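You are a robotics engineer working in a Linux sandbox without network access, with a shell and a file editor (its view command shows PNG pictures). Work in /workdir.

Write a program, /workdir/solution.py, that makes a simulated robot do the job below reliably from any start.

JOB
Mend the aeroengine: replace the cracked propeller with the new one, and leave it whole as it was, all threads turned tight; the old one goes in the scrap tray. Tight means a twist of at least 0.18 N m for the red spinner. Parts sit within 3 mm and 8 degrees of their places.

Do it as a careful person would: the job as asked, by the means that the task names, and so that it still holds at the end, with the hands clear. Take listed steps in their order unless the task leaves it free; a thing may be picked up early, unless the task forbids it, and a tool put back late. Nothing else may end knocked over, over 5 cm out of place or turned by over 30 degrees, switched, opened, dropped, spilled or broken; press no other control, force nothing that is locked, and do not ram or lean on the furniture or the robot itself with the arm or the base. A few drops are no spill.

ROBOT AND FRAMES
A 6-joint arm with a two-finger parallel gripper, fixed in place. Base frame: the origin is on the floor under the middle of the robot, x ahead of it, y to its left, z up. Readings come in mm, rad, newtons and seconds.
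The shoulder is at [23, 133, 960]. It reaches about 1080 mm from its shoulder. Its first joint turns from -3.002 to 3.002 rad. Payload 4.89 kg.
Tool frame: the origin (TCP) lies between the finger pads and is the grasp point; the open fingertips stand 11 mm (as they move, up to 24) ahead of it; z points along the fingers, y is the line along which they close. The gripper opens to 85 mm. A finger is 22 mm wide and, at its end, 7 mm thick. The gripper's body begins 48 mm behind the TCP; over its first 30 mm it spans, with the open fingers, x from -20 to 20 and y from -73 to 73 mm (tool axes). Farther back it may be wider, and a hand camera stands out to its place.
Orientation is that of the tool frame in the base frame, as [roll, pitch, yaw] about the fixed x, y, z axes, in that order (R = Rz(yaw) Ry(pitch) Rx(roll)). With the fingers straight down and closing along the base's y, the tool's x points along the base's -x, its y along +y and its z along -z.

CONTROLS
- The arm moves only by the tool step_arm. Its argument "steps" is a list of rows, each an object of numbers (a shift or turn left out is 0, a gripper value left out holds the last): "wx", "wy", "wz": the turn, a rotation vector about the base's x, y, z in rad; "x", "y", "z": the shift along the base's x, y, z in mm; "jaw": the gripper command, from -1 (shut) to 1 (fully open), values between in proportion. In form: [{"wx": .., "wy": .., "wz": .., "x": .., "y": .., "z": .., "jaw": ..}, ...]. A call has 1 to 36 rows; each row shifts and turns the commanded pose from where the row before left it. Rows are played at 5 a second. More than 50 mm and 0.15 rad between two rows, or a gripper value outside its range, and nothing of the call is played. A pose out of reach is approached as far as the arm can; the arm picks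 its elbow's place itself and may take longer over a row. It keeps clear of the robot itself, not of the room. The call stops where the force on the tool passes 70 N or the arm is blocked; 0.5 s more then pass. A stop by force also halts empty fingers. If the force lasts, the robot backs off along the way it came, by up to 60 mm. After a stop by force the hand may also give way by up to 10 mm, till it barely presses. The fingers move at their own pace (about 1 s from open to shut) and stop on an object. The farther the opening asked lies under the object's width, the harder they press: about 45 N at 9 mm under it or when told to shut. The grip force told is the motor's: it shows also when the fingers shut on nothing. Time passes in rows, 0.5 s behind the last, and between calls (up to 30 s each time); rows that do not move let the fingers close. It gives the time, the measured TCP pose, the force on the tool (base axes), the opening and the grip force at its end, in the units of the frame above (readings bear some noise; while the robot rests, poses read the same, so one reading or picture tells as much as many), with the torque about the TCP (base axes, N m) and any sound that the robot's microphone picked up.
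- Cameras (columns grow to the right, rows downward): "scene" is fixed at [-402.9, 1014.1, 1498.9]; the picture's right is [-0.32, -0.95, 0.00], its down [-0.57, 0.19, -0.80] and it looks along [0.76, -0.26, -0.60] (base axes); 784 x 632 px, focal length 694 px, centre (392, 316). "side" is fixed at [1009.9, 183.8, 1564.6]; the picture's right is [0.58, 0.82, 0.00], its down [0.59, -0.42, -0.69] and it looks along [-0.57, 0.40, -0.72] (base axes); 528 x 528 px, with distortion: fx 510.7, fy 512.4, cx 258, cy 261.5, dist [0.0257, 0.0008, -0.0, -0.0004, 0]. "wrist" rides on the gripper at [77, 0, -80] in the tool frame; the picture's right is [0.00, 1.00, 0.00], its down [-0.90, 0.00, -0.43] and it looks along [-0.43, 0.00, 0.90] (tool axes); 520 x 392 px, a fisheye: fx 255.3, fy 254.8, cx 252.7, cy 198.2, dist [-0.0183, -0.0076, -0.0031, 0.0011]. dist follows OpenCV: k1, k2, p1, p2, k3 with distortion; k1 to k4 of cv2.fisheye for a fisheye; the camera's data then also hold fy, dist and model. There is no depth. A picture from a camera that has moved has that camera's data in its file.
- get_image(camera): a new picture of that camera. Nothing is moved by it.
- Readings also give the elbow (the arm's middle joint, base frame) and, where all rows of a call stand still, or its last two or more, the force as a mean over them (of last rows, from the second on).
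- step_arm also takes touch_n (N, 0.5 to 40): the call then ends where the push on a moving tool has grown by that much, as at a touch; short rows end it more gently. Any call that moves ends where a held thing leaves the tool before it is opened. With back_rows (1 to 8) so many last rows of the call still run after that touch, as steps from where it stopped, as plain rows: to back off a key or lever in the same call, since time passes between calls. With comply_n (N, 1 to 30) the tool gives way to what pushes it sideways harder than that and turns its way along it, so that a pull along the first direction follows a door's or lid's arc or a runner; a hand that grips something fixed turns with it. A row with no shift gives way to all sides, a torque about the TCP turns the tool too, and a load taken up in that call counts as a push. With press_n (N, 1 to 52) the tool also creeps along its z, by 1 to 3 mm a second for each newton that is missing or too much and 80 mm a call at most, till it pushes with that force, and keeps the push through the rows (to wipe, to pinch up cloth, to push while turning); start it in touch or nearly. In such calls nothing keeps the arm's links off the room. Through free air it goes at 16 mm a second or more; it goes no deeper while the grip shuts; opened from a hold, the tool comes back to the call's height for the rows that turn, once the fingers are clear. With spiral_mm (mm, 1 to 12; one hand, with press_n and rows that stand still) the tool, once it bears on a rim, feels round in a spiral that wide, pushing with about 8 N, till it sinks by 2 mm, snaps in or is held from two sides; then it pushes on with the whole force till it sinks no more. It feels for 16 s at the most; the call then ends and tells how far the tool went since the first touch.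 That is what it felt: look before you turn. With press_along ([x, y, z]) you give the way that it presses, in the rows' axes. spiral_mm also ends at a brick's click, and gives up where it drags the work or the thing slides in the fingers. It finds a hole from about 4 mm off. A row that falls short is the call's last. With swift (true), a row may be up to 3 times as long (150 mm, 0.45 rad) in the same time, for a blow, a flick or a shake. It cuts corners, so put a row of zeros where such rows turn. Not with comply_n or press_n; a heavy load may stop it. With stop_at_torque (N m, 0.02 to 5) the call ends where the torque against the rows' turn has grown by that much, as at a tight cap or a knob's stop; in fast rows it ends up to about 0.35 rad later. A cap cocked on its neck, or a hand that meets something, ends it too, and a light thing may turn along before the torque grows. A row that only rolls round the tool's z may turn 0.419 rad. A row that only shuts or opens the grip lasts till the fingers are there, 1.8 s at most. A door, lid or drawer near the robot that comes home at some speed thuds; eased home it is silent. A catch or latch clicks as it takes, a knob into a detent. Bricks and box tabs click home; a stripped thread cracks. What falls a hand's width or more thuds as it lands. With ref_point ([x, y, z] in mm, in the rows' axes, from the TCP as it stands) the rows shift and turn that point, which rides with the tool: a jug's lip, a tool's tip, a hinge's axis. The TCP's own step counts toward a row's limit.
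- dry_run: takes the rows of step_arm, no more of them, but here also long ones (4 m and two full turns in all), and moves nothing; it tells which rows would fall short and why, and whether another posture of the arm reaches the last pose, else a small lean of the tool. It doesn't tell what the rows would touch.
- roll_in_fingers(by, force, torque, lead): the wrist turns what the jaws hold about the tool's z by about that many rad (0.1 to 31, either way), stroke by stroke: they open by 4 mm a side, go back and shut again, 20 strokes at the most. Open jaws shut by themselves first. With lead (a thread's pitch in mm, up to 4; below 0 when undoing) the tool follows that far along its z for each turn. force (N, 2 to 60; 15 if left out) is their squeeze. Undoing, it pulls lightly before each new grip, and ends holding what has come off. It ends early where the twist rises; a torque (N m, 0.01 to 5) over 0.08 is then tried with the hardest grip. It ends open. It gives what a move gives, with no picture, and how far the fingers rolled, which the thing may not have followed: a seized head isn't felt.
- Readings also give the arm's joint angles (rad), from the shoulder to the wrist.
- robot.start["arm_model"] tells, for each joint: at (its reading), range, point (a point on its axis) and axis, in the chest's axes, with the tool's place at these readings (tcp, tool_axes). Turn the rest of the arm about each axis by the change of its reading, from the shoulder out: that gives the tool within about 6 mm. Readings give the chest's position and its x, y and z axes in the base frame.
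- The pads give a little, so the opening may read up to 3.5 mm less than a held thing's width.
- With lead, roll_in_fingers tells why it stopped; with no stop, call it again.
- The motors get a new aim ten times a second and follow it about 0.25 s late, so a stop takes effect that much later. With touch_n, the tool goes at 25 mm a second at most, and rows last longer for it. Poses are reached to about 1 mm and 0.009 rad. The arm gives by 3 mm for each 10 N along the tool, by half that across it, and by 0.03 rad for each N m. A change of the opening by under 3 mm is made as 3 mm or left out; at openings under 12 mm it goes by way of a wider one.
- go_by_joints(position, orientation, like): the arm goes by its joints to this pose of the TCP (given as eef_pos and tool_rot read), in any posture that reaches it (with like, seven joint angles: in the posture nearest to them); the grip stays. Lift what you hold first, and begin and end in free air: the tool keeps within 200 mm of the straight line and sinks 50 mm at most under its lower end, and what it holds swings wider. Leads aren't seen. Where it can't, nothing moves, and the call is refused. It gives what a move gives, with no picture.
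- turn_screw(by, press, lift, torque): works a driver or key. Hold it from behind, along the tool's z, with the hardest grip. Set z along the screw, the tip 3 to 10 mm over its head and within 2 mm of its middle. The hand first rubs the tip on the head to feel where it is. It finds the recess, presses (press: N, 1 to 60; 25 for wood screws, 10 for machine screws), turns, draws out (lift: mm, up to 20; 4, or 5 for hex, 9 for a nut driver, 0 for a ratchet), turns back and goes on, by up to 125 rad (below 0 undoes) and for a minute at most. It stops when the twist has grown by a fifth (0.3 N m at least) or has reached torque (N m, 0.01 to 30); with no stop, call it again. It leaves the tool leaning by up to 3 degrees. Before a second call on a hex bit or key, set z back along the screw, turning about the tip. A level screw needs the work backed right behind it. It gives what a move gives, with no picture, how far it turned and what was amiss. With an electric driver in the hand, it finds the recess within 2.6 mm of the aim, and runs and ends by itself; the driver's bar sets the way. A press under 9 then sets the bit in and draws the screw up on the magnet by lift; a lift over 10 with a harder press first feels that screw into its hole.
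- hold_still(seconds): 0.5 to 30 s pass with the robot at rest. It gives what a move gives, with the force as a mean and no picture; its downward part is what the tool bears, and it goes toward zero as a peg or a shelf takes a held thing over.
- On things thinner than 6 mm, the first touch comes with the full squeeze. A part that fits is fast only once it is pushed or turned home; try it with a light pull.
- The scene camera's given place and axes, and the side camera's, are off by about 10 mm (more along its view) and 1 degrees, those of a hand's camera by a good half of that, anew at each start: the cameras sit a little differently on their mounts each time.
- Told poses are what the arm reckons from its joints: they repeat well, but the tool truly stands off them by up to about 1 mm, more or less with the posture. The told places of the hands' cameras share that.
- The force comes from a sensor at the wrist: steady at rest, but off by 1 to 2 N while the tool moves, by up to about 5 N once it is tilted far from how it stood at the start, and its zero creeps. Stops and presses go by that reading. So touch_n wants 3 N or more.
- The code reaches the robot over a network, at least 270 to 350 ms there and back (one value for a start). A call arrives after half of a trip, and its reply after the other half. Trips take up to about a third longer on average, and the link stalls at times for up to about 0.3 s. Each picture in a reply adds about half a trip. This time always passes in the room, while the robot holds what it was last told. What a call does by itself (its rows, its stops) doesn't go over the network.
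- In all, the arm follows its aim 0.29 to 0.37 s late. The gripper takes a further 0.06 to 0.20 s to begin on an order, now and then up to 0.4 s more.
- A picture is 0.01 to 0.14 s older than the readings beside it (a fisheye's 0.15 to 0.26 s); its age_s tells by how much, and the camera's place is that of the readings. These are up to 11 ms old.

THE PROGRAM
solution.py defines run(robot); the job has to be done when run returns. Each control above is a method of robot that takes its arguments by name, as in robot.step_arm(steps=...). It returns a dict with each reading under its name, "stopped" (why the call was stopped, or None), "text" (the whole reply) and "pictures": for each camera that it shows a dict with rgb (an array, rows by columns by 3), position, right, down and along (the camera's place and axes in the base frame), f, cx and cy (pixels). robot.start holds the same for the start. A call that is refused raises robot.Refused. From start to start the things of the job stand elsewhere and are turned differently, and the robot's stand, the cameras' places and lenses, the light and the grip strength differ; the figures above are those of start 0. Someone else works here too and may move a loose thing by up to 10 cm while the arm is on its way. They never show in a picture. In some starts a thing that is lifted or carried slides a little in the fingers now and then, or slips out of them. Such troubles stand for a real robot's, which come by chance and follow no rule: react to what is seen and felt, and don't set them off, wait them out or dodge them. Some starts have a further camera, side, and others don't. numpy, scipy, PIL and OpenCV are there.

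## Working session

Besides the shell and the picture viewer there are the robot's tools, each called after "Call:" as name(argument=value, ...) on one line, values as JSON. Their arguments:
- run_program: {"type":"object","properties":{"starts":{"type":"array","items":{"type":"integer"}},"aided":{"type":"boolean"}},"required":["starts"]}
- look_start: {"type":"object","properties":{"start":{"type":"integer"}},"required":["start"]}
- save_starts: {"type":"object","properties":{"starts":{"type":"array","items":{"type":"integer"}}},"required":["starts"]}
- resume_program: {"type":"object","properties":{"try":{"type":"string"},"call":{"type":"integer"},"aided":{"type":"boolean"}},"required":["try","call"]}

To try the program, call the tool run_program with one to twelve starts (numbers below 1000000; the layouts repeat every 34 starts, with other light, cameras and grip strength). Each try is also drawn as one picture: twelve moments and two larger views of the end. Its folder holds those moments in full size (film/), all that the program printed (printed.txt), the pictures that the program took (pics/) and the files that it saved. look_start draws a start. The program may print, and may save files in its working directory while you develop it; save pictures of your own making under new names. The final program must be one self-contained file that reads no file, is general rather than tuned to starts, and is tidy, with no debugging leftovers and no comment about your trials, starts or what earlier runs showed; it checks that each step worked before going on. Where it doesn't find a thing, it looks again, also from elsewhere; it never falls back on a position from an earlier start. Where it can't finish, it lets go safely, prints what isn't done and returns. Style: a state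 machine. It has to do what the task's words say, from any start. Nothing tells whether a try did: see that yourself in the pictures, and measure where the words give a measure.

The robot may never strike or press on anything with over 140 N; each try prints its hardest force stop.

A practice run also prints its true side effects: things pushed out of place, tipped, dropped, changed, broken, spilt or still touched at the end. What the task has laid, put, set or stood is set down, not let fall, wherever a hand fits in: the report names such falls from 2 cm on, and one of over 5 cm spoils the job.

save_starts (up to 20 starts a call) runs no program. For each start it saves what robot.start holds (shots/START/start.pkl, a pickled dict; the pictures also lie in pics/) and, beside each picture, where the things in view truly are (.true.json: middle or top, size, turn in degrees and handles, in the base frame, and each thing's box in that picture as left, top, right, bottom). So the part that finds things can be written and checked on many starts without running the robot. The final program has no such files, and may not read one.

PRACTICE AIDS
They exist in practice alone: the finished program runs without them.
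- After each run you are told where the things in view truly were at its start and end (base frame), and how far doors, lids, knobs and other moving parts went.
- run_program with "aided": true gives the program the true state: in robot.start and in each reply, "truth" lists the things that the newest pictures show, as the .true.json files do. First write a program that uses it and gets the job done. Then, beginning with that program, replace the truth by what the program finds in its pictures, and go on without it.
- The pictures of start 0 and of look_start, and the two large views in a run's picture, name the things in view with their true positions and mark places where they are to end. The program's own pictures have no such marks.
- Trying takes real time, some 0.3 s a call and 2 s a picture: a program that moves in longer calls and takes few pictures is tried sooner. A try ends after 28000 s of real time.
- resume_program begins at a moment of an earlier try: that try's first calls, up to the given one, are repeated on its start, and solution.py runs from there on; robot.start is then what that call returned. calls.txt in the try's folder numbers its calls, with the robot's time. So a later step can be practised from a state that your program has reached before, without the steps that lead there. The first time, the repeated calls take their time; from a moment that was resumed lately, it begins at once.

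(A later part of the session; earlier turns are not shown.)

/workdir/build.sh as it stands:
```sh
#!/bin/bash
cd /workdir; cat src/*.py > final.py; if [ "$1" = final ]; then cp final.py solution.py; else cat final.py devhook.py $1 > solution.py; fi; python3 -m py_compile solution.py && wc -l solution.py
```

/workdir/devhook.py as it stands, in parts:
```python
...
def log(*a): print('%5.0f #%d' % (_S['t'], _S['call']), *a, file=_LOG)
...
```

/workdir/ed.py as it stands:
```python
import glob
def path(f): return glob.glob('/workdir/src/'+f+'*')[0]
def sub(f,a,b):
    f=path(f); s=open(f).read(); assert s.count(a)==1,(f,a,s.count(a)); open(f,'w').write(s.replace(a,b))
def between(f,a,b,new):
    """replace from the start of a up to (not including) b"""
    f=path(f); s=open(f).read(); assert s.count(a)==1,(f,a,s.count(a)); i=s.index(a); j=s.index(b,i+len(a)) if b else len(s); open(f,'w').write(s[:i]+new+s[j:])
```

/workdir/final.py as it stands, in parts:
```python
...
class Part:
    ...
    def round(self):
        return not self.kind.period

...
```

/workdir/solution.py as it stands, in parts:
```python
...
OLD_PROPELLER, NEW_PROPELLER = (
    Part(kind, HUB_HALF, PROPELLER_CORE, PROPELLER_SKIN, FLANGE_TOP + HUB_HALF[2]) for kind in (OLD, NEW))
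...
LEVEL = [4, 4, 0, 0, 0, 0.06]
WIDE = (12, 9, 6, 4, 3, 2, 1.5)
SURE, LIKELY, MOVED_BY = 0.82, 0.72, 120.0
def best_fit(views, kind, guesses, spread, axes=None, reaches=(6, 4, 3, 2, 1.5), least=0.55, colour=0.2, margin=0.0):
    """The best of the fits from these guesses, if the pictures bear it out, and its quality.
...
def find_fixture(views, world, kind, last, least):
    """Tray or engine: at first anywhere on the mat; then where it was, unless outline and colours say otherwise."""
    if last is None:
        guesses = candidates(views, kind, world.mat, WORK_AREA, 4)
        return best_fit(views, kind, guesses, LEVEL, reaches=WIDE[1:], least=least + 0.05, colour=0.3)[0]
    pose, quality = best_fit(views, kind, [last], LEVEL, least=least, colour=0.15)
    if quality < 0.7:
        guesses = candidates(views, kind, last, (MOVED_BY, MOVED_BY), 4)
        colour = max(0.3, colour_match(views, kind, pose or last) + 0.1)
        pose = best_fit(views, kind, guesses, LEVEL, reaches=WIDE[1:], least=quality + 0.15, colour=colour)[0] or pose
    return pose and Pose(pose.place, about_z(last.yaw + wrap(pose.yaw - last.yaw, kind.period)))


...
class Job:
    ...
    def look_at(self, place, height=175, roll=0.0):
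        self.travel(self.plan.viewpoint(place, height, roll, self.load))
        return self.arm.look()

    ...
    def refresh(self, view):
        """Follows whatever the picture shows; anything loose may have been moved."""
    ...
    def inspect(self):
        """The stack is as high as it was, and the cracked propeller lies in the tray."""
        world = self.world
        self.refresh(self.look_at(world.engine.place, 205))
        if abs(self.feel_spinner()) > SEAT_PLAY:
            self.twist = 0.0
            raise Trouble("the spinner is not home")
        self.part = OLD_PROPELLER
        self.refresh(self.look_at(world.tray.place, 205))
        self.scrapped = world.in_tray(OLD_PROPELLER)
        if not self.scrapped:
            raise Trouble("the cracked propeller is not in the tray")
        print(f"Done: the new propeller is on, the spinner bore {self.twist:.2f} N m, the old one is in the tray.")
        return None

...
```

```bash
cd /workdir && cat lg.sh dl.sh | cut -c1-200; grep -n "no room" runs/061_start405/log.txt | head -2; n=$(grep -n "no room" runs/061_start405/log.txt | head -1 | cut -d: -f1); sed -n "$((n-22)),$((n+45))p" runs/061_start405/log.txt | cut -c1-210
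```

```text
#!/bin/bash
# lg.sh RUN [pattern to drop]
grep -v "find_fixture\|  pic\|step_arm {} \|== choose\|spot_mat\|fit_mat${2:+\\|$2}" /workdir/runs/$1*/log.txt | sed 's/  */ /g; s/stopped in row [0-9]*: //; s/the force on the tool changed.*/TOUCH/; 
#!/bin/bash
# dl.sh RUN 'part name'
grep "$2\|!!\|DROPPED\|touch_n" /workdir/runs/$1*/log.txt | grep -v "find_on_shaft.*None\|325. 160.*None" | sed 's/  */ /g; s/stopped in row.*/STOP/; s/F \[[^]]*\] Mz [-0-9.]*//; s/step_arm //; s/ (.*
143:  371 #121   !! set_down the hand has no room for the cracked propeller
155:  394 #125   !! set_down the hand has no room for the cracked propeller
  348 #108     pic 21 P[683.9 632.6 869. ][-179.7   -0.5 -167.7]
  348 #108    find_fixture engine P[573.1 700.5 789.6][ 0.   0.  -2.6] 0.45 -> P[572.9 701.  789.6][ 0.   0.  -2.6] q0.55 q0.14 q0.16 q0.12 q0.13 (0.1s)
  348 #108    find_fixture scrap tray P[744.8 572.3 789.6][ 0.   0.  45.6] 0.45 -> P[744.8 572.6 789.6][ 0.   0.  45.6] q0.93 (0.0s)
  348 #108    find_loose hub plate -> P[684.  632.2 794.1][  0.    0.  -77.4] q1.00 (0.0s)
  348 #108 == choose
  348 #108 == grasp
  348 #108    grasp cracked propeller -> S(P[572.9 701.  903.2][180.    0.  138.9] o44)  (0.0s)
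  350 #109      step_arm {} [684.  632.5 869.4] gap 43.5 0.0 F [0.2, -0.2, -0.7] Mz 0.01  
  357 #114     pic 22 P[572.7 700.2 958.1][-180.    -0.1  138.8]
  357 #114    find_fixture engine P[572.9 701.  789.6][ 0.   0.  -2.6] 0.45 -> P[573.6 700.5 789.6][ 0.   0.  -2.7] q0.76 (0.0s)
  357 #114    find_fixture scrap tray P[744.8 572.6 789.6][ 0.   0.  45.6] 0.45 -> P[770.8 596.2 789.6][ 0.  0. 45.] q0.53 q0.69 q0.61 q0.56 q0.71 (0.1s)
  357 #114    find_loose spinner -> P[473.7 792.9 807.3][ 0.   0.  90.6] q0.82 (0.0s)
  357 #114    find_loose hub plate -> None q0.55 q0.56 q0.54 q0.00 q0.00 q0.53 q0.00 q0.00 (0.4s)
  357 #114    grasp cracked propeller -> S(P[573.6 700.5 903.2][180.    0.  138.7] o44)  (0.0s)
  365 #117      step_arm {'touch_n': 6} [573.8 700.4 903.1] gap 43.5 0.1 F [0.2, 0.0, 0.0] Mz 0.04  
  367 #118      step_arm {} [573.8 700.4 903.2] gap 26.0 40.5 F [0.2, -0.2, 0.0] Mz 0.04  
  371 #120      step_arm {'touch_n': 7} [573.7 700.5 958.4] gap 26.0 41.1 F [0.4, 0.0, -0.8] Mz 0.0  
  371 #121     pic 23 P[573.9 700.  958.1][179.9   0.2 138.5]
  371 #121    find_in_hand P[573.9 700.  958.1][179.9   0.2 138.5] cracked propeller P[ 0.3 -0.  18.5][179.9  -0.2 179.8] -> P[ 1.  -0.2 17.8][180.    0.3 179.8] q0.83 (0.0s)
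  371 #121 == set_down
  371 #121    scrapping cracked propeller P[ 1.  -0.2 17.8][180.    0.3 179.8] -> None  (0.9s)
  371 #121    parking cracked propeller P[ 1.  -0.2 17.8][180.    0.3 179.8] -> None  (12.4s)
  371 #121   !! set_down the hand has no room for the cracked propeller
  371 #121 == recover
  391 #123      step_arm {'touch_n': 7} [ 573.7  700.2 1011. ] gap 26.0 41.0 F [0.1, -0.1, -1.2] Mz -0.01  
  394 #125     pic 24 P[575.8 698.2 994. ][-180.     0.1 -135.2]
  394 #125    find_fixture engine P[573.6 700.5 789.6][ 0.   0.  -2.7] 0.45 -> P[573.2 700.7 789.6][ 0.   0.  -2.7] q0.76 (0.0s)
  394 #125    find_fixture scrap tray P[770.8 596.2 789.6][ 0.  0. 45.] 0.45 -> P[769.7 597.5 789.6][ 0.   0.  44.8] q0.64 q0.74 q0.73 q0.53 q0.44 (0.1s)
  394 #125    find_loose new propeller -> P[414.5 823.  796.6][ -0.    0.  100.7] q0.91 (0.0s)
  394 #125    find_loose spinner -> P[473.3 793.2 807.3][ 0.   0.  90.6] q1.00 (0.0s)
  394 #125    find_loose hub plate -> P[684.4 632.1 794.1][  0.    0.  -77.4] q1.00 (0.0s)
  394 #125 == set_down
  394 #125    scrapping cracked propeller P[ 1.  -0.2 17.8][180.    0.3 179.8] -> None  (0.8s)
  394 #125    parking cracked propeller P[ 1.  -0.2 17.8][180.    0.3 179.8] -> None  (11.3s)
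  394 #125   !! set_down the hand has no room for the cracked propeller
  394 #125 == recover
  411 #128     pic 25 P[574.8 698.5 994.9][-180.     0.1 -135.3]
  411 #128    find_fixture engine P[573.2 700.7 789.6][ 0.   0.  -2.7] 0.45 -> P[573.2 700.6 789.6][ 0.   0.  -2.8] q0.74 (0.0s)
  411 #128    find_fixture scrap tray P[769.7 597.5 789.6][ 0.   0.  44.8] 0.45 -> P[745.  573.3 789.6][ 0.   0.  44.9] q0.57 q0.84 (0.1s)
  411 #128    find_loose new propeller -> P[414.5 823.  796.6][ -0.    0.  100.7] q0.91 (0.0s)
  411 #128    find_loose spinner -> P[473.4 793.2 807.3][ 0.   0.  90.6] q1.00 (0.0s)
  411 #128    find_loose hub plate -> P[684.2 632.1 794.1][  0.    0.  -77.4] q1.00 (0.0s)
  411 #128 == set_down
  411 #128    scrapping cracked propeller P[ 1.  -0.2 17.8][180.    0.3 179.8] -> S(P[745.6 574.2 818.5][ 180.    -0.3 -135.3] o45)  (0.0s)
  415 #130     pic 26 P[745.7 574.7 873.1][-179.7   -0.5 -135.2]
  415 #130    find_in_hand P[745.7 574.7 873.1][-179.7   -0.5 -135.2] cracked propeller P[ 1.  -0.2 17.8][180.    0.3 179.8] -> P[ 1.  -0.2 17.7][179.9   0.2 179.8] q0.85 (0.0s)
  415 #130    find_fixture scrap tray P[745.  573.3 789.6][ 0.   0.  44.9] 0.45 -> P[745.5 573.9 789.6][ 0.   0.  44.2] q0.60 q0.78 q0.85 q0.71 q0.40 (0.1s)
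  415 #130    find_loose hub plate -> P[683.2 632.5 794.1][  0.    0.  -77.4] q1.00 (0.0s)
  415 #130    scrapping cracked propeller P[ 1.  -0.2 17.7][179.9   0.2 179.8] -> S(P[746.1 574.7 818.4][ 179.9   -0.2 -136. ] o45)  (0.0s)
  421 #133      step_arm {'touch_n': 5} [746.6 574.7 833. ] gap 26.0 40.9 F [0.3, 0.3, -0.4] Mz 0.02  
  424 #134      step_arm {'touch_n': 4.0} [746.9 574.7 819.4] gap 26.0 40.7 F [0.3, 0.2, 0.4] Mz 0.01  stopped in row 10: the force on the tool changed by as much as was ask
  426 #135      step_arm {} [746.9 574.7 819.4] gap 45.6 0.1 F [0.3, 0.0, -0.3] Mz 0.03  
  431 #137      step_arm {'touch_n': 7} [746.5 575.  874. ] gap 45.6 0.1 F [0.2, -0.2, -1.1] Mz -0.03  
  431 #138     pic 27 P[746.1 575.2 874. ][ 179.9   -0.5 -136.1]
  431 #138    find_fixture scrap tray P[745.5 573.9 789.6][ 0.   0.  44.2] 0.45 -> P[744.5 575.8 789.6][ 0.   0.  45.8] q1.00 (0.0s)
  431 #138    find_loose hub plate -> P[683.2 632.5 794.1][  0.    0.  -77.4] q1.00 (0.0s)
  431 #138    find_loose cracked propeller -> P[745.6 574.3 800.6][-0.   0.  44.1] q0.82 q0.82 q0.82 q0.84 q0.82 q0.75 q0.36 q0.32 (0.1s)
  431 #138 == choose
  431 #138    grasp new propeller -> S(P[414.5 823.  815.2][180.    0.  -79.3] o44)  (0.0s)
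  431 #138 == grasp
  431 #138    grasp new propeller -> S(P[414.5 823.  815.2][180.    0.  -79.3] o44)  (0.0s)
  431 #138    grasp new propeller -> S(P[414.5 823.  815.2][180.    0.  -79.3] o44)  (0.0s)
  440 #142     pic 28 P[414.3 823.1 869.7][179.9  -0.  -79.5]
  440 #142    find_loose new propeller -> P[415.1 823.2 796.6][ -0.    0.  100.6] q0.87 (0.0s)
  440 #142    find_loose spinner -> P[474.2 793.5 807.3][ 0.   0.  90.6] q0.97 (0.0s)
  440 #142    grasp new propeller -> S(P[415.1 823.2 815.2][180.    0.  -79.4] o44)  (0.0s)
  449 #146      step_arm {'touch_n': 6} [415.3 823.  815.2] gap 45.6 0.1 F [0.1, 0.2, -0.2] Mz 0.0  
  451 #147      step_arm {} [415.3 823.  815.6] gap 26.0 40.8 F [0.6, 0.3, 0.6] Mz 0.01  
```

```bash
cd /workdir && for s in 2048 229 303; do f=runs/061_start$s/log.txt; n=$(grep -n "fingers missed" $f | head -1 | cut -d: -f1); echo "--- $s"; sed -n "$((n-12)),$((n+16))p" $f | grep "find_loose\|missed\|== " | cut -c1-190; done
```

```text
--- 2048
  380 #127 == choose
  380 #127 == grasp
  388 #131    find_loose new propeller -> P[362.6 811.  796.2][ 0.   0.  29.1] q0.88 (0.0s)
  388 #131    find_loose hub plate -> P[380.  738.3 793.7][  0.    0.  -46.8] q1.00 (0.0s)
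  399 #137   !! grasp the fingers missed the new propeller
  399 #137 == recover
  412 #143    find_loose new propeller -> P[334.3 801.8 796.2][ 0.   0.  20.5] q0.23 q0.47 q0.34 q0.48 q0.26 q0.43 q0.25 q0.42 (0.7s)
  412 #143    find_loose spinner -> P[580.  569.  806.9][  0.    0.  112.3] q0.95 (0.0s)
  412 #143    find_loose hub plate -> P[378.5 738.3 793.7][  0.    0.  -46.8] q1.00 (0.0s)
  412 #143 == choose
  412 #143 == grasp
--- 229
  320 #100    find_loose cracked propeller -> P[831.4 388.4 800.4][ 0.   0.  42.1] q0.81 q0.83 q0.82 q0.82 q0.82 q0.64 q0.33 q0.39 (0.2s)
  320 #100 == choose
  320 #100 == grasp
  329 #104    find_loose new propeller -> P[493.6 706.2 796.4][ 0.   0.  37.4] q0.86 (0.0s)
  341 #110   !! grasp the fingers missed the new propeller
  341 #110 == recover
  352 #116    find_loose new propeller -> P[573.3 702.3 796.4][ 0.   0.  57.9] q0.13 q0.17 q0.16 q0.17 q0.25 q0.14 q0.23 q0.11 (0.7s)
  352 #116    find_loose spinner -> P[755.3 483.6 807.1][  0.    0.  117.8] q1.00 (0.0s)
  352 #116    find_loose hub plate -> P[681.1 434.3 793.9][  0.    0.  -13.8] q1.00 (0.0s)
  352 #116 == choose
  352 #116 == grasp
  359 #120    find_loose new propeller -> P[573.6 702.1 796.4][ 0.   0.  57.7] q0.86 (0.0s)
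--- 303
  421 #150 == choose
  421 #150 == grasp
  429 #156    find_loose hub plate -> P[476.7 795.1 794. ][-0.   0.  -5.5] q1.00 (0.0s)
  440 #162   !! grasp the fingers missed the hub plate
  440 #162 == recover
  454 #170    find_loose spinner -> P[684.8 634.  807.2][ 0.   0.  90.4] q0.95 (0.0s)
  454 #170    find_loose hub plate -> P[455.3 872.3 794. ][ 0.   0.  -5.5] q0.14 q0.14 q0.12 q0.09 q0.12 q0.11 q0.11 q0.00 (0.2s)
  454 #170    find_loose cracked propeller -> P[744.  575.3 800.5][   0.     0.  -134.7] q0.90 (0.0s)
  454 #170 == choose
  454 #170 == grasp
  464 #176    find_loose hub plate -> P[455.8 871.5 794. ][ 0.   0.  -5.5] q1.00 (0.0s)
```

```bash
cd /workdir && cat > t65.py <<'E'
import re,glob,numpy as np,collections
pat=re.compile(r'(\d+) #(\d+)\s+find_fixture (scrap tray|engine) P\[([^\]]*)\]\[([^\]]*)\] [\d.]+ -> (?:P\[([^\]]*)\]\[([^\]]*)\]|None) ([q\d. ]*)')
tot=collections.Counter()
for f in sorted(glob.glob('runs/0[3-9]*/log.txt')):
    last=None
    for l in open(f):
        m=re.search(r'pic (\d+)',l)
        if m: last=m.group(1)
        m=pat.search(l)
        if not m: continue
        k=m.group(3); tot[k]+=1
        if m.group(6) is None: tot[k+' none']+=1; continue
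        a=np.array(m.group(4).split(),float); b=np.array(m.group(6).split(),float)
        d=np.linalg.norm(a-b)
        if d>6: print(f[5:-8],m.group(1),'pic',last,k,a[:2],b[:2],round(d),m.group(8))
print(tot)
E
python3 t65.py | cut -c1-170 | tail -60
```

```text
032_start105 48 pic 7 scrap tray [776.3 347.5] [762.4 335. ] 19 q0.70 q0.87 
032_start110 101 pic 12 scrap tray [666.1 497.1] [670.6 502.2] 7 q0.79 
041_start111 558 pic 28 scrap tray [753.  479.8] [758.1 490.3] 12 q0.58 q0.75 q0.25 q0.37 q0.68 
061_start405 357 pic 22 scrap tray [744.8 572.6] [770.8 596.2] 35 q0.53 q0.69 q0.61 q0.56 q0.71 
061_start405 411 pic 25 scrap tray [769.7 597.5] [745.  573.3] 35 q0.57 q0.84 
Counter({'engine': 1452, 'scrap tray': 979, 'engine none': 127, 'scrap tray none': 9})
```

```bash
cd /workdir && python3 - <<'E'
from ed import *
sub('65','''        pose = best_fit(views, kind, guesses, LEVEL, reaches=WIDE[1:], least=quality + 0.15, colour=colour)[0] or pose
''','''        least = min(quality + 0.25, SURE) if pose else quality + 0.15
        pose = best_fit(views, kind, guesses, LEVEL, reaches=WIDE[1:], least=least, colour=colour)[0] or pose
''')
sub('80','''        self.refresh(self.look_at(world.engine.place, 205))
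        return self.deliver if self.grip else self.choose''','''        self.refresh(self.look_at((world.tray if self.part is OLD_PROPELLER else world.engine).place, 205))
        return self.deliver if self.grip else self.choose''')
E
./build.sh final; awk 'length>120' solution.py; grep -c "truth\|open(\|pickle" solution.py; python3 -c "import solution"; cp solution.py sol_062.py
```

```text
1722 solution.py
0
```

Call:
run_program(starts=[2064,2065,2066,2067,2068,2069,2070,2071,2072,2073,2052,2053], aided=false)

```text
start 2064: the program ran to its end; ended at 618 s after 207 calls; force stops 0; side effects: none; picture: runs/062_start2064/film.png
truly, at the start (base frame, mm): model aeroengine middle [633.0, 550.0, 850.0], turned -63.0 degrees; new propeller middle [529.0, 689.0, 796.0], turned -111.0 degrees; hub plate middle [632.0, 549.0, 895.0], turned -63.0 degrees; red spinner middle [632.0, 549.0, 918.0], turned -63.0 degrees; cracked propeller middle [632.0, 549.0, 884.0], turned -63.0 degrees; scrap tray top [747.0, 405.0, 793.0], turned -45.0 degrees
truly, at the end (base frame, mm): model aeroengine middle [633.0, 550.0, 850.0], turned -63.0 degrees; new propeller middle [631.0, 549.0, 884.0], turned -63.0 degrees; hub plate middle [631.0, 549.0, 895.0], turned -63.0 degrees; red spinner middle [632.0, 549.0, 918.0], turned 46.0 degrees; cracked propeller middle [749.0, 405.0, 800.0], turned -135.0 degrees; scrap tray top [747.0, 405.0, 793.0], turned -45.0 degrees; scrap tray middle [747.0, 405.0, 801.0], turned -45.0 degrees; teal project board middle [591.0, 561.0, 784.0], turned -45.0 degrees; pencil middle [795.0, 689.0, 784.0], turned 43.0 degrees; magnifying glass middle [919.0, 636.0, 789.0], turned 25.0 degrees; steel parts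 dish middle [707.0, 771.0, 801.0], turned -45.0 degrees
truly, parts that move: timer dial turns from 0 (shut) to 355 (open) degrees: 0 at the start, 0 to 0 on the way, 0 at the end; right mouse button turns from 0 (shut) to 2 (open) degrees: -0 at the start, -0 to -0 on the way, -0 at the end; left mouse button turns from 0 (shut) to 2 (open) degrees: -0 at the start, -0 to -0 on the way, -0 at the end; scroll wheel turns from 0 (shut) to 360 (open) degrees: 0 at the start, 0 to 0 on the way, 0 at the end; tweezer leg turns from 0 (shut) to 6 (open) degrees: -0 at the start, -0 to -0 on the way, -0 at the end; nipper handle turns from 0 (shut) to 18 (open) degrees: -0 at the start, -0 to -0 on the way, -0 at the end
Trouble in grasp: the fingers missed the hub plate.
Done: the new propeller is on, the spinner bore 0.34 N m, the old one is in the tray.

start 2065: the program ran to its end; ended at 601 s after 193 calls; force stops 0; side effects: none; picture: runs/062_start2065/film.png
truly, at the start (base frame, mm): model aeroengine middle [639.0, 589.0, 850.0], turned -14.0 degrees; new propeller middle [494.0, 707.0, 796.0], turned 37.0 degrees; hub plate middle [638.0, 587.0, 895.0], turned -14.0 degrees; red spinner middle [638.0, 587.0, 918.0], turned -14.0 degrees; cracked propeller middle [638.0, 587.0, 884.0], turned -14.0 degrees; scrap tray top [831.0, 390.0, 793.0], turned -48.0 degrees
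truly, at the end (base frame, mm): model aeroengine middle [639.0, 589.0, 850.0], turned -14.0 degrees; new propeller middle [638.0, 587.0, 884.0], turned -14.0 degrees; hub plate middle [638.0, 588.0, 895.0], turned 59.0 degrees; red spinner middle [638.0, 587.0, 918.0], turned 103.0 degrees; cracked propeller middle [832.0, 388.0, 800.0], turned 43.0 degrees; scrap tray top [831.0, 390.0, 793.0], turned -48.0 degrees; scrap tray middle [831.0, 390.0, 801.0], turned -48.0 degrees; teal project board middle [682.0, 552.0, 784.0], turned -48.0 degrees; pencil middle [866.0, 689.0, 784.0], turned 43.0 degrees; magnifying glass middle [990.0, 636.0, 789.0], turned 25.0 degrees; steel parts dish middle [778.0, 771.0, 801.0], turned -45.0 degrees
truly, parts that move: timer dial turns from 0 (shut) to 355 (open) degrees: 0 at the start, 0 to 0 on the way, 0 at the end; right mouse button turns from 0 (shut) to 2 (open) degrees: -0 at the start, -0 to -0 on the way, -0 at the end; scroll wheel turns from 0 (shut) to 360 (open) degrees: 0 at the start, 0 to 0 on the way, 0 at the end; left mouse button turns from 0 (shut) to 2 (open) degrees: -0 at the start, -0 to -0 on the way, -0 at the end; parts case lid turns from 0 (shut) to 115 (open) degrees: -0 at the start, -0 to -0 on the way, -0 at the end; turntable switch turns from 0 (shut) to 24 (open) degrees: -0 at the start, -0 to -0 on the way, -0 at the end
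Done: the new propeller is on, the spinner bore 0.32 N m, the old one is in the tray.

start 2066: the program ran to its end; ended at 735 s after 265 calls; force stops 0; side effects: none; picture: runs/062_start2066/film.png
truly, at the start (base frame, mm): model aeroengine middle [580.0, 688.0, 850.0], turned -58.0 degrees; new propeller middle [468.0, 873.0, 796.0], turned 1.0 degrees; hub plate middle [579.0, 687.0, 895.0], turned -58.0 degrees; red spinner middle [579.0, 687.0, 918.0], turned -58.0 degrees; cracked propeller middle [579.0, 687.0, 884.0], turned -58.0 degrees; scrap tray top [776.0, 534.0, 793.0], turned -44.0 degrees
truly, at the end (base frame, mm): model aeroengine middle [579.0, 688.0, 850.0], turned -60.0 degrees; new propeller middle [577.0, 688.0, 884.0], turned 120.0 degrees; hub plate middle [577.0, 687.0, 895.0], turned 84.0 degrees; red spinner middle [578.0, 688.0, 918.0], turned 66.0 degrees; cracked propeller middle [780.0, 533.0, 800.0], turned -134.0 degrees; scrap tray top [776.0, 534.0, 793.0], turned -44.0 degrees; scrap tray middle [776.0, 534.0, 801.0], turned -44.0 degrees; teal project board middle [618.0, 686.0, 784.0], turned -44.0 degrees; pencil middle [831.0, 795.0, 784.0], turned 43.0 degrees; magnifying glass middle [955.0, 742.0, 789.0], turned 25.0 degrees; steel parts dish middle [742.0, 877.0, 801.0], turned -45.0 degrees
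truly, parts that move: timer dial turns from 0 (shut) to 355 (open) degrees: 0 at the start, 0 to 0 on the way, 0 at the end; right mouse button turns from 0 (shut) to 2 (open) degrees: -0 at the start, -0 to -0 on the way, -0 at the end; scroll wheel turns from 0 (shut) to 360 (open) degrees: 0 at the start, 0 to 0 on the way, 0 at the end; left mouse button turns from 0 (shut) to 2 (open) degrees: -0 at the start, -0 to -0 on the way, -0 at the end
Trouble in grasp: the fingers met something beside the new propeller.
Done: the new propeller is on, the spinner bore 0.35 N m, the old one is in the tray.

start 2067: the program ran to its end; ended at 621 s after 198 calls; force stops 0; side effects: none; picture: runs/062_start2067/film.png
truly, at the start (base frame, mm): model aeroengine middle [589.0, 532.0, 850.0], turned -47.0 degrees; new propeller middle [507.0, 712.0, 796.0], turned 164.0 degrees; hub plate middle [588.0, 531.0, 895.0], turned -47.0 degrees; red spinner middle [588.0, 531.0, 918.0], turned -47.0 degrees; cracked propeller middle [588.0, 531.0, 884.0], turned -47.0 degrees; scrap tray top [702.0, 374.0, 793.0], turned -48.0 degrees
truly, at the end (base frame, mm): model aeroengine middle [588.0, 532.0, 850.0], turned -47.0 degrees; new propeller middle [587.0, 531.0, 884.0], turned 133.0 degrees; hub plate middle [587.0, 531.0, 895.0], turned -46.0 degrees; red spinner middle [587.0, 531.0, 918.0], turned 63.0 degrees; cracked propeller middle [705.0, 372.0, 800.0], turned 42.0 degrees; scrap tray top [702.0, 374.0, 793.0], turned -48.0 degrees; scrap tray middle [702.0, 374.0, 801.0], turned -48.0 degrees; teal project board middle [555.0, 537.0, 784.0], turned -48.0 degrees; pencil middle [760.0, 654.0, 784.0], turned 43.0 degrees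; magnifying glass middle [884.0, 601.0, 789.0], turned 25.0 degrees; steel parts dish middle [672.0, 735.0, 801.0], turned -45.0 degrees
truly, parts that move: timer dial turns from 0 (shut) to 355 (open) degrees: 0 at the start, 0 to 0 on the way, 0 at the end; right mouse button turns from 0 (shut) to 2 (open) degrees: -0 at the start, -0 to -0 on the way, -0 at the end; scroll wheel turns from 0 (shut) to 360 (open) degrees: 0 at the start, 0 to 0 on the way, 0 at the end; left mouse button turns from 0 (shut) to 2 (open) degrees: -0 at the start, -0 to -0 on the way, -0 at the end; nipper handle turns from 0 (shut) to 18 (open) degrees: -0 at the start, -0 to -0 on the way, -0 at the end
Done: the new propeller is on, the spinner bore 0.33 N m, the old one is in the tray.

start 2068: the program ran to its end; ended at 653 s after 220 calls; force stops 0; side effects: none; picture: runs/062_start2068/film.png
truly, at the start (base frame, mm): model aeroengine middle [434.0, 696.0, 850.0], turned -85.0 degrees; new propeller middle [374.0, 910.0, 792.0], turned 44.0 degrees; hub plate middle [432.0, 696.0, 895.0], turned -85.0 degrees; red spinner middle [432.0, 696.0, 918.0], turned -85.0 degrees; cracked propeller middle [432.0, 696.0, 884.0], turned -85.0 degrees; scrap tray top [667.0, 490.0, 793.0], turned -46.0 degrees
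truly, at the end (base frame, mm): model aeroengine middle [434.0, 695.0, 850.0], turned -86.0 degrees; new propeller middle [432.0, 695.0, 884.0], turned 94.0 degrees; hub plate middle [433.0, 694.0, 895.0], turned -86.0 degrees; red spinner middle [432.0, 695.0, 918.0], turned 24.0 degrees; cracked propeller middle [668.0, 489.0, 800.0], turned -136.0 degrees; scrap tray top [667.0, 490.0, 793.0], turned -46.0 degrees; scrap tray middle [667.0, 490.0, 801.0], turned -46.0 degrees; teal project board middle [514.0, 648.0, 784.0], turned -46.0 degrees; pencil middle [725.0, 760.0, 784.0], turned 43.0 degrees; magnifying glass middle [849.0, 707.0, 789.0], turned 25.0 degrees; steel parts dish middle [636.0, 841.0, 801.0], turned -45.0 degrees
truly, parts that move: timer dial turns from 0 (shut) to 355 (open) degrees: 0 at the start, 0 to 0 on the way, 0 at the end; right mouse button turns from 0 (shut) to 2 (open) degrees: -0 at the start, -0 to -0 on the way, -0 at the end; left mouse button turns from 0 (shut) to 2 (open) degrees: -0 at the start, -0 to -0 on the way, -0 at the end; scroll wheel turns from 0 (shut) to 360 (open) degrees: 0 at the start, 0 to 0 on the way, 0 at the end; tweezer leg turns from 0 (shut) to 6 (open) degrees: -0 at the start, -0 to -0 on the way, -0 at the end
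Done: the new propeller is on, the spinner bore 0.33 N m, the old one is in the tray.

start 2069: the program ran to its end; ended at 688 s after 270 calls; force stops 0; side effects: none; picture: runs/062_start2069/film.png
truly, at the start (base frame, mm): model aeroengine middle [571.0, 700.0, 850.0], turned -53.0 degrees; new propeller middle [453.0, 801.0, 796.0], turned 43.0 degrees; hub plate middle [570.0, 699.0, 895.0], turned -53.0 degrees; red spinner middle [570.0, 699.0, 918.0], turned -53.0 degrees; cracked propeller middle [570.0, 699.0, 884.0], turned -53.0 degrees; scrap tray top [754.0, 474.0, 793.0], turned -47.0 degrees
truly, at the end (base frame, mm): model aeroengine middle [571.0, 700.0, 850.0], turned -54.0 degrees; new propeller middle [570.0, 700.0, 884.0], turned 126.0 degrees; hub plate middle [570.0, 699.0, 895.0], turned -75.0 degrees; red spinner middle [570.0, 700.0, 918.0], turned 76.0 degrees; cracked propeller middle [756.0, 472.0, 800.0], turned -138.0 degrees; scrap tray top [754.0, 473.0, 793.0], turned -47.0 degrees; scrap tray middle [754.0, 473.0, 801.0], turned -47.0 degrees; teal project board middle [605.0, 635.0, 784.0], turned -47.0 degrees; pencil middle [831.0, 725.0, 784.0], turned 43.0 degrees; magnifying glass middle [955.0, 672.0, 789.0], turned 25.0 degrees; steel parts dish middle [742.0, 806.0, 801.0], turned -45.0 degrees
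truly, parts that move: timer dial turns from 0 (shut) to 355 (open) degrees: 0 at the start, 0 to 0 on the way, 0 at the end; right mouse button turns from 0 (shut) to 2 (open) degrees: -0 at the start, -0 to -0 on the way, -0 at the end; left mouse button turns from 0 (shut) to 2 (open) degrees: -0 at the start, -0 to -0 on the way, -0 at the end; scroll wheel turns from 0 (shut) to 360 (open) degrees: 0 at the start, 0 to 0 on the way, 0 at the end; nipper handle turns from 0 (shut) to 18 (open) degrees: -0 at the start, -0 to -0 on the way, -0 at the end; tweezer leg turns from 0 (shut) to 6 (open) degrees: -0 at the start, -0 to -0 on the way, -0 at the end
Done: the new propeller is on, the spinner bore 0.36 N m, the old one is in the tray.

start 2070: the program ran to its end; ended at 606 s after 191 calls; force stops 0; side effects: none; picture: runs/062_start2070/film.png
truly, at the start (base frame, mm): model aeroengine middle [481.0, 576.0, 850.0], turned -82.0 degrees; new propeller middle [320.0, 692.0, 796.0], turned 27.0 degrees; hub plate middle [480.0, 576.0, 895.0], turned -82.0 degrees; red spinner middle [480.0, 576.0, 918.0], turned -82.0 degrees; cracked propeller middle [480.0, 576.0, 884.0], turned -82.0 degrees; scrap tray top [704.0, 392.0, 793.0], turned -45.0 degrees
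truly, at the end (base frame, mm): model aeroengine middle [481.0, 576.0, 850.0], turned -82.0 degrees; new propeller middle [479.0, 576.0, 884.0], turned 98.0 degrees; hub plate middle [480.0, 576.0, 895.0], turned -83.0 degrees; red spinner middle [479.0, 576.0, 918.0], turned 64.0 degrees; cracked propeller middle [707.0, 391.0, 800.0], turned -135.0 degrees; scrap tray top [704.0, 392.0, 793.0], turned -45.0 degrees; scrap tray middle [704.0, 392.0, 801.0], turned -45.0 degrees; teal project board middle [548.0, 548.0, 784.0], turned -45.0 degrees; pencil middle [760.0, 654.0, 784.0], turned 43.0 degrees; magnifying glass middle [884.0, 601.0, 789.0], turned 25.0 degrees; steel parts dish middle [672.0, 735.0, 801.0], turned -45.0 degrees
truly, parts that move: timer dial turns from 0 (shut) to 355 (open) degrees: 0 at the start, 0 to 0 on the way, 0 at the end; left mouse button turns from 0 (shut) to 2 (open) degrees: -0 at the start, -0 to -0 on the way, -0 at the end; right mouse button turns from 0 (shut) to 2 (open) degrees: -0 at the start, -0 to -0 on the way, -0 at the end; scroll wheel turns from 0 (shut) to 360 (open) degrees: 0 at the start, 0 to 0 on the way, 0 at the end; tweezer leg turns from 0 (shut) to 6 (open) degrees: -0 at the start, -0 to -0 on the way, -0 at the end
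Done: the new propeller is on, the spinner bore 0.47 N m, the old one is in the tray.

start 2071: the program ran to its end; ended at 644 s after 230 calls; force stops 0; side effects: none; picture: runs/062_start2071/film.png
truly, at the start (base frame, mm): model aeroengine middle [575.0, 702.0, 850.0], turned -41.0 degrees; new propeller middle [493.0, 886.0, 796.0], turned 40.0 degrees; hub plate middle [574.0, 701.0, 895.0], turned -41.0 degrees; red spinner middle [574.0, 701.0, 918.0], turned -41.0 degrees; cracked propeller middle [574.0, 701.0, 884.0], turned -41.0 degrees; scrap tray top [743.0, 574.0, 793.0], turned -44.0 degrees
truly, at the end (base frame, mm): model aeroengine middle [575.0, 702.0, 850.0], turned -42.0 degrees; new propeller middle [574.0, 701.0, 884.0], turned 139.0 degrees; hub plate middle [574.0, 701.0, 895.0], turned -41.0 degrees; red spinner middle [574.0, 701.0, 918.0], turned 15.0 degrees; cracked propeller middle [745.0, 573.0, 800.0], turned -135.0 degrees; scrap tray top [743.0, 574.0, 793.0], turned -44.0 degrees; scrap tray middle [743.0, 574.0, 801.0], turned -44.0 degrees; teal project board middle [586.0, 728.0, 784.0], turned -44.0 degrees; pencil middle [795.0, 831.0, 784.0], turned 43.0 degrees; magnifying glass middle [919.0, 778.0, 789.0], turned 25.0 degrees; steel parts dish middle [707.0, 912.0, 801.0], turned -45.0 degrees
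truly, parts that move: timer dial turns from 0 (shut) to 355 (open) degrees: 0 at the start, 0 to 0 on the way, 0 at the end; right mouse button turns from 0 (shut) to 2 (open) degrees: -0 at the start, -0 to -0 on the way, -0 at the end; left mouse button turns from 0 (shut) to 2 (open) degrees: -0 at the start, -0 to -0 on the way, -0 at the end; tweezer leg turns from 0 (shut) to 6 (open) degrees: -0 at the start, -0 to -0 on the way, -0 at the end; nipper handle turns from 0 (shut) to 18 (open) degrees: -0 at the start, -0 to -0 on the way, -0 at the end
Done: the new propeller is on, the spinner bore 0.33 N m, the old one is in the tray.

start 2072: the program ran to its end; ended at 664 s after 222 calls; force stops 0; side effects: none; picture: runs/062_start2072/film.png
truly, at the start (base frame, mm): model aeroengine middle [419.0, 661.0, 850.0], turned -10.0 degrees; new propeller middle [296.0, 811.0, 794.0], turned -137.0 degrees; hub plate middle [419.0, 660.0, 895.0], turned -10.0 degrees; red spinner middle [419.0, 660.0, 918.0], turned -10.0 degrees; cracked propeller middle [419.0, 660.0, 884.0], turned -10.0 degrees; scrap tray top [648.0, 454.0, 793.0], turned -43.0 degrees; scrap tray middle [648.0, 454.0, 801.0], turned -43.0 degrees; teal project board middle [487.0, 604.0, 784.0], turned -43.0 degrees
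truly, at the end (base frame, mm): model aeroengine middle [418.0, 661.0, 850.0], turned -11.0 degrees; new propeller middle [418.0, 660.0, 884.0], turned 169.0 degrees; hub plate middle [418.0, 660.0, 895.0], turned -12.0 degrees; red spinner middle [418.0, 660.0, 918.0], turned 97.0 degrees; cracked propeller middle [651.0, 454.0, 800.0], turned 47.0 degrees; scrap tray top [648.0, 454.0, 793.0], turned -43.0 degrees; scrap tray middle [648.0, 454.0, 801.0], turned -43.0 degrees; teal project board middle [487.0, 604.0, 784.0], turned -43.0 degrees; pencil middle [689.0, 725.0, 784.0], turned 43.0 degrees; magnifying glass middle [813.0, 672.0, 789.0], turned 25.0 degrees; steel parts dish middle [601.0, 806.0, 801.0], turned -45.0 degrees
truly, parts that move: timer dial turns from 0 (shut) to 355 (open) degrees: 0 at the start, 0 to 0 on the way, 0 at the end; right mouse button turns from 0 (shut) to 2 (open) degrees: -0 at the start, -0 to -0 on the way, -0 at the end; scroll wheel turns from 0 (shut) to 360 (open) degrees: 0 at the start, 0 to 0 on the way, 0 at the end; left mouse button turns from 0 (shut) to 2 (open) degrees: -0 at the start, -0 to -0 on the way, -0 at the end; tweezer leg turns from 0 (shut) to 6 (open) degrees: -0 at the start, -0 to -0 on the way, -0 at the end
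Done: the new propeller is on, the spinner bore 0.33 N m, the old one is in the tray.

start 2073: the program ran to its end; ended at 587 s after 197 calls; force stops 0; side effects: none; picture: runs/062_start2073/film.png
truly, at the start (base frame, mm): model aeroengine middle [499.0, 643.0, 850.0], turned -57.0 degrees; new propeller middle [375.0, 747.0, 796.0], turned 26.0 degrees; hub plate middle [498.0, 642.0, 895.0], turned -57.0 degrees; red spinner middle [498.0, 642.0, 918.0], turned -57.0 degrees; cracked propeller middle [498.0, 642.0, 884.0], turned -57.0 degrees; scrap tray top [703.0, 463.0, 793.0], turned -46.0 degrees
truly, at the end (base frame, mm): model aeroengine middle [499.0, 643.0, 850.0], turned -57.0 degrees; new propeller middle [498.0, 642.0, 884.0], turned 123.0 degrees; hub plate middle [498.0, 642.0, 895.0], turned -56.0 degrees; red spinner middle [498.0, 642.0, 918.0], turned 69.0 degrees; cracked propeller middle [707.0, 463.0, 800.0], turned -136.0 degrees; scrap tray top [703.0, 463.0, 793.0], turned -46.0 degrees; scrap tray middle [703.0, 463.0, 801.0], turned -46.0 degrees; teal project board middle [550.0, 620.0, 784.0], turned -46.0 degrees; magnifying glass middle [849.0, 707.0, 789.0], turned 25.0 degrees; pencil middle [725.0, 760.0, 784.0], turned 43.0 degrees; steel parts dish middle [636.0, 841.0, 801.0], turned -45.0 degrees
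truly, parts that move: timer dial turns from 0 (shut) to 355 (open) degrees: 0 at the start, 0 to 0 on the way, 0 at the end; right mouse button turns from 0 (shut) to 2 (open) degrees: -0 at the start, -0 to -0 on the way, -0 at the end; scroll wheel turns from 0 (shut) to 360 (open) degrees: 0 at the start, 0 to 0 on the way, 0 at the end; left mouse button turns from 0 (shut) to 2 (open) degrees: -0 at the start, -0 to -0 on the way, -0 at the end; tweezer leg turns from 0 (shut) to 6 (open) degrees: -0 at the start, -0 to -0 on the way, -0 at the end
Done: the new propeller is on, the spinner bore 0.32 N m, the old one is in the tray.

start 2052: the program ran to its end; ended at 522 s after 228 calls; force stops 0; side effects: none; picture: runs/062_start2052/film.png
truly, at the start (base frame, mm): model aeroengine middle [452.0, 661.0, 850.0], turned -64.0 degrees; new propeller middle [355.0, 754.0, 796.0], turned 43.0 degrees; hub plate middle [451.0, 661.0, 895.0], turned -64.0 degrees; red spinner middle [451.0, 661.0, 918.0], turned -64.0 degrees; cracked propeller middle [451.0, 661.0, 884.0], turned -64.0 degrees; scrap tray top [658.0, 428.0, 793.0], turned -47.0 degrees; teal project board middle [508.0, 589.0, 784.0], turned -47.0 degrees; scrap tray middle [658.0, 428.0, 801.0], turned -47.0 degrees
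truly, at the end (base frame, mm): model aeroengine middle [452.0, 661.0, 850.0], turned -64.0 degrees; new propeller middle [451.0, 660.0, 884.0], turned 115.0 degrees; hub plate middle [381.0, 813.0, 793.0], turned -64.0 degrees; red spinner middle [310.0, 713.0, 807.0], turned 114.0 degrees; cracked propeller middle [660.0, 426.0, 800.0], turned -137.0 degrees; scrap tray top [658.0, 428.0, 793.0], turned -47.0 degrees; teal project board middle [508.0, 589.0, 784.0], turned -47.0 degrees; timer dial middle [537.0, 842.0, 828.0], turned to 0.0 degrees (shut 0.0, open 355.0); kitchen timer middle [537.0, 842.0, 797.0], turned -45.0 degrees; steel parts dish middle [636.0, 771.0, 801.0], turned -45.0 degrees; pencil middle [725.0, 690.0, 784.0], turned 43.0 degrees; black computer mouse middle [494.0, 962.0, 801.0], turned -42.0 degrees; scrap tray middle [658.0, 428.0, 801.0], turned -47.0 degrees
truly, parts that move: timer dial turns from 0 (shut) to 355 (open) degrees: 0 at the start, 0 to 0 on the way, 0 at the end; right mouse button turns from 0 (shut) to 2 (open) degrees: -0 at the start, -0 to -0 on the way, -0 at the end; left mouse button turns from 0 (shut) to 2 (open) degrees: -0 at the start, -0 to -0 on the way, -0 at the end; scroll wheel turns from 0 (shut) to 360 (open) degrees: 0 at the start, 0 to 0 on the way, 0 at the end; nipper handle turns from 0 (shut) to 18 (open) degrees: -0 at the start, -0 to -0 on the way, -0 at the end; tweezer leg turns from 0 (shut) to 6 (open) degrees: -0 at the start, -0 to -0 on the way, -0 at the end
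Trouble in grasp: there is no clear way.
Trouble in grasp: there is no clear way.
Trouble in grasp: there is no clear way.
Trouble in grasp: there is no clear way.
Trouble in grasp: there is no clear way.
Trouble in grasp: there is no clear way.
Trouble in grasp: there is no clear way.
Trouble in grasp: there is no clear way.
Trouble in grasp: there is no clear way.
Trouble in grasp: there is no clear way.
Trouble in grasp: there is no clear way.
Trouble in grasp: there is no clear way.
Trouble in grasp: there is no clear way.
Trouble in grasp: there is no clear way.
Trouble in grasp: there is no clear way.
Not done: mounting the hub plate, mounting the spinner, tightening the spinner

start 2053: the program ran to its end; ended at 602 s after 198 calls; force stops 0; side effects: none; picture: runs/062_start2053/film.png
truly, at the start (base frame, mm): model aeroengine middle [600.0, 578.0, 850.0], turned -99.0 degrees; new propeller middle [485.0, 716.0, 796.0], turned 60.0 degrees; hub plate middle [599.0, 578.0, 895.0], turned -99.0 degrees; red spinner middle [599.0, 578.0, 918.0], turned -99.0 degrees; cracked propeller middle [599.0, 578.0, 884.0], turned -99.0 degrees; scrap tray top [802.0, 372.0, 793.0], turned -46.0 degrees
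truly, at the end (base frame, mm): model aeroengine middle [600.0, 578.0, 850.0], turned -99.0 degrees; new propeller middle [598.0, 579.0, 884.0], turned 80.0 degrees; hub plate middle [599.0, 578.0, 895.0], turned -99.0 degrees; red spinner middle [599.0, 578.0, 918.0], turned 43.0 degrees; cracked propeller middle [805.0, 371.0, 800.0], turned -136.0 degrees; scrap tray top [802.0, 372.0, 793.0], turned -46.0 degrees; scrap tray middle [802.0, 372.0, 801.0], turned -46.0 degrees; teal project board middle [649.0, 530.0, 784.0], turned -46.0 degrees; pencil middle [831.0, 654.0, 784.0], turned 43.0 degrees; magnifying glass middle [955.0, 601.0, 789.0], turned 25.0 degrees; steel parts dish middle [742.0, 735.0, 801.0], turned -45.0 degrees
truly, parts that move: timer dial turns from 0 (shut) to 355 (open) degrees: 0 at the start, 0 to 0 on the way, 0 at the end; right mouse button turns from 0 (shut) to 2 (open) degrees: -0 at the start, -0 to -0 on the way, -0 at the end; left mouse button turns from 0 (shut) to 2 (open) degrees: -0 at the start, -0 to -0 on the way, -0 at the end; scroll wheel turns from 0 (shut) to 360 (open) degrees: 0 at the start, 0 to 0 on the way, 0 at the end; parts case lid turns from 0 (shut) to 115 (open) degrees: -0 at the start, -0 to -0 on the way, -0 at the end; tweezer leg turns from 0 (shut) to 6 (open) degrees: -0 at the start, -0 to -0 on the way, -0 at the end
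Done: the new propeller is on, the spinner bore 0.30 N m, the old one is in the tray.
```

View /workdir/runs/062_start2052/film.png

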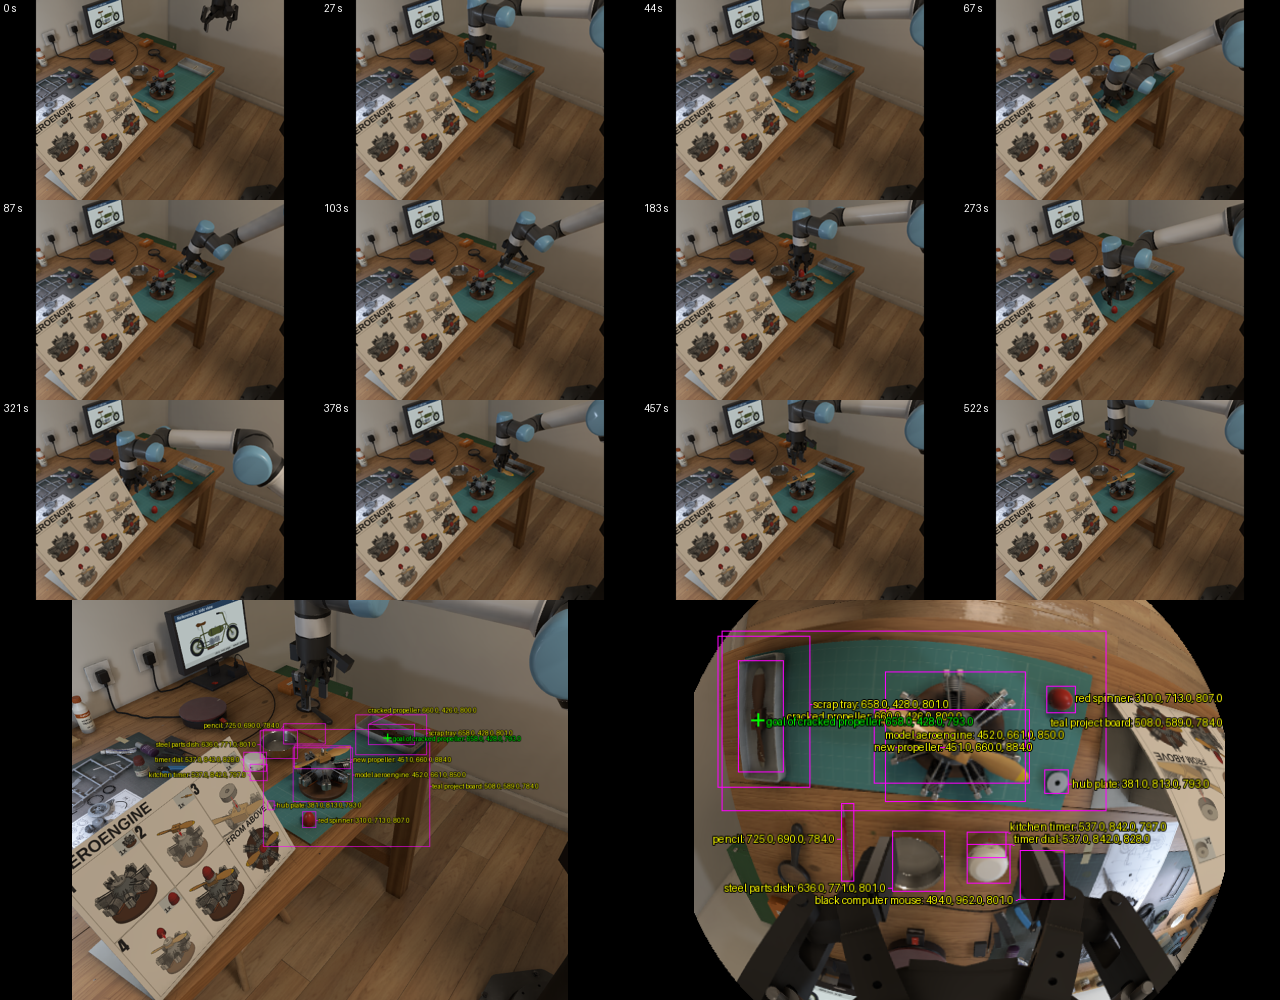

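```bash
cd /workdir && ./build.sh
```

```text
1789 solution.py
```

Call:
run_program(starts=[2052], aided=false)

```text
start 2052: the program ran to its end; ended at 685 s after 253 calls; force stops 0; side effects: none; picture: runs/063_start2052/film.png
truly, at the start (base frame, mm): model aeroengine middle [452.0, 661.0, 850.0], turned -64.0 degrees; new propeller middle [355.0, 754.0, 796.0], turned 43.0 degrees; hub plate middle [451.0, 661.0, 895.0], turned -64.0 degrees; red spinner middle [451.0, 661.0, 918.0], turned -64.0 degrees; cracked propeller middle [451.0, 661.0, 884.0], turned -64.0 degrees; scrap tray top [658.0, 428.0, 793.0], turned -47.0 degrees; teal project board middle [508.0, 589.0, 784.0], turned -47.0 degrees; scrap tray middle [658.0, 428.0, 801.0], turned -47.0 degrees
truly, at the end (base frame, mm): model aeroengine middle [452.0, 661.0, 850.0], turned -64.0 degrees; new propeller middle [451.0, 660.0, 884.0], turned 116.0 degrees; hub plate middle [451.0, 661.0, 895.0], turned -65.0 degrees; red spinner middle [451.0, 661.0, 918.0], turned 77.0 degrees; cracked propeller middle [660.0, 426.0, 800.0], turned -138.0 degrees; scrap tray top [658.0, 428.0, 793.0], turned -47.0 degrees; scrap tray middle [658.0, 428.0, 801.0], turned -47.0 degrees; teal project board middle [508.0, 589.0, 784.0], turned -47.0 degrees; pencil middle [725.0, 690.0, 784.0], turned 43.0 degrees; magnifying glass middle [848.0, 637.0, 789.0], turned 25.0 degrees; steel parts dish middle [636.0, 771.0, 801.0], turned -45.0 degrees
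truly, parts that move: timer dial turns from 0 (shut) to 355 (open) degrees: 0 at the start, 0 to 0 on the way, 0 at the end; right mouse button turns from 0 (shut) to 2 (open) degrees: -0 at the start, -0 to -0 on the way, -0 at the end; left mouse button turns from 0 (shut) to 2 (open) degrees: -0 at the start, -0 to -0 on the way, -0 at the end; scroll wheel turns from 0 (shut) to 360 (open) degrees: 0 at the start, 0 to 0 on the way, 0 at the end; nipper handle turns from 0 (shut) to 18 (open) degrees: -0 at the start, -0 to -0 on the way, -0 at the end; tweezer leg turns from 0 (shut) to 6 (open) degrees: -0 at the start, -0 to -0 on the way, -0 at the end
Trouble in grasp: the part slipped out of the fingers.
Trouble in grasp: there is no clear way.
Done: the new propeller is on, the spinner bore 0.31 N m, the old one is in the tray.
```

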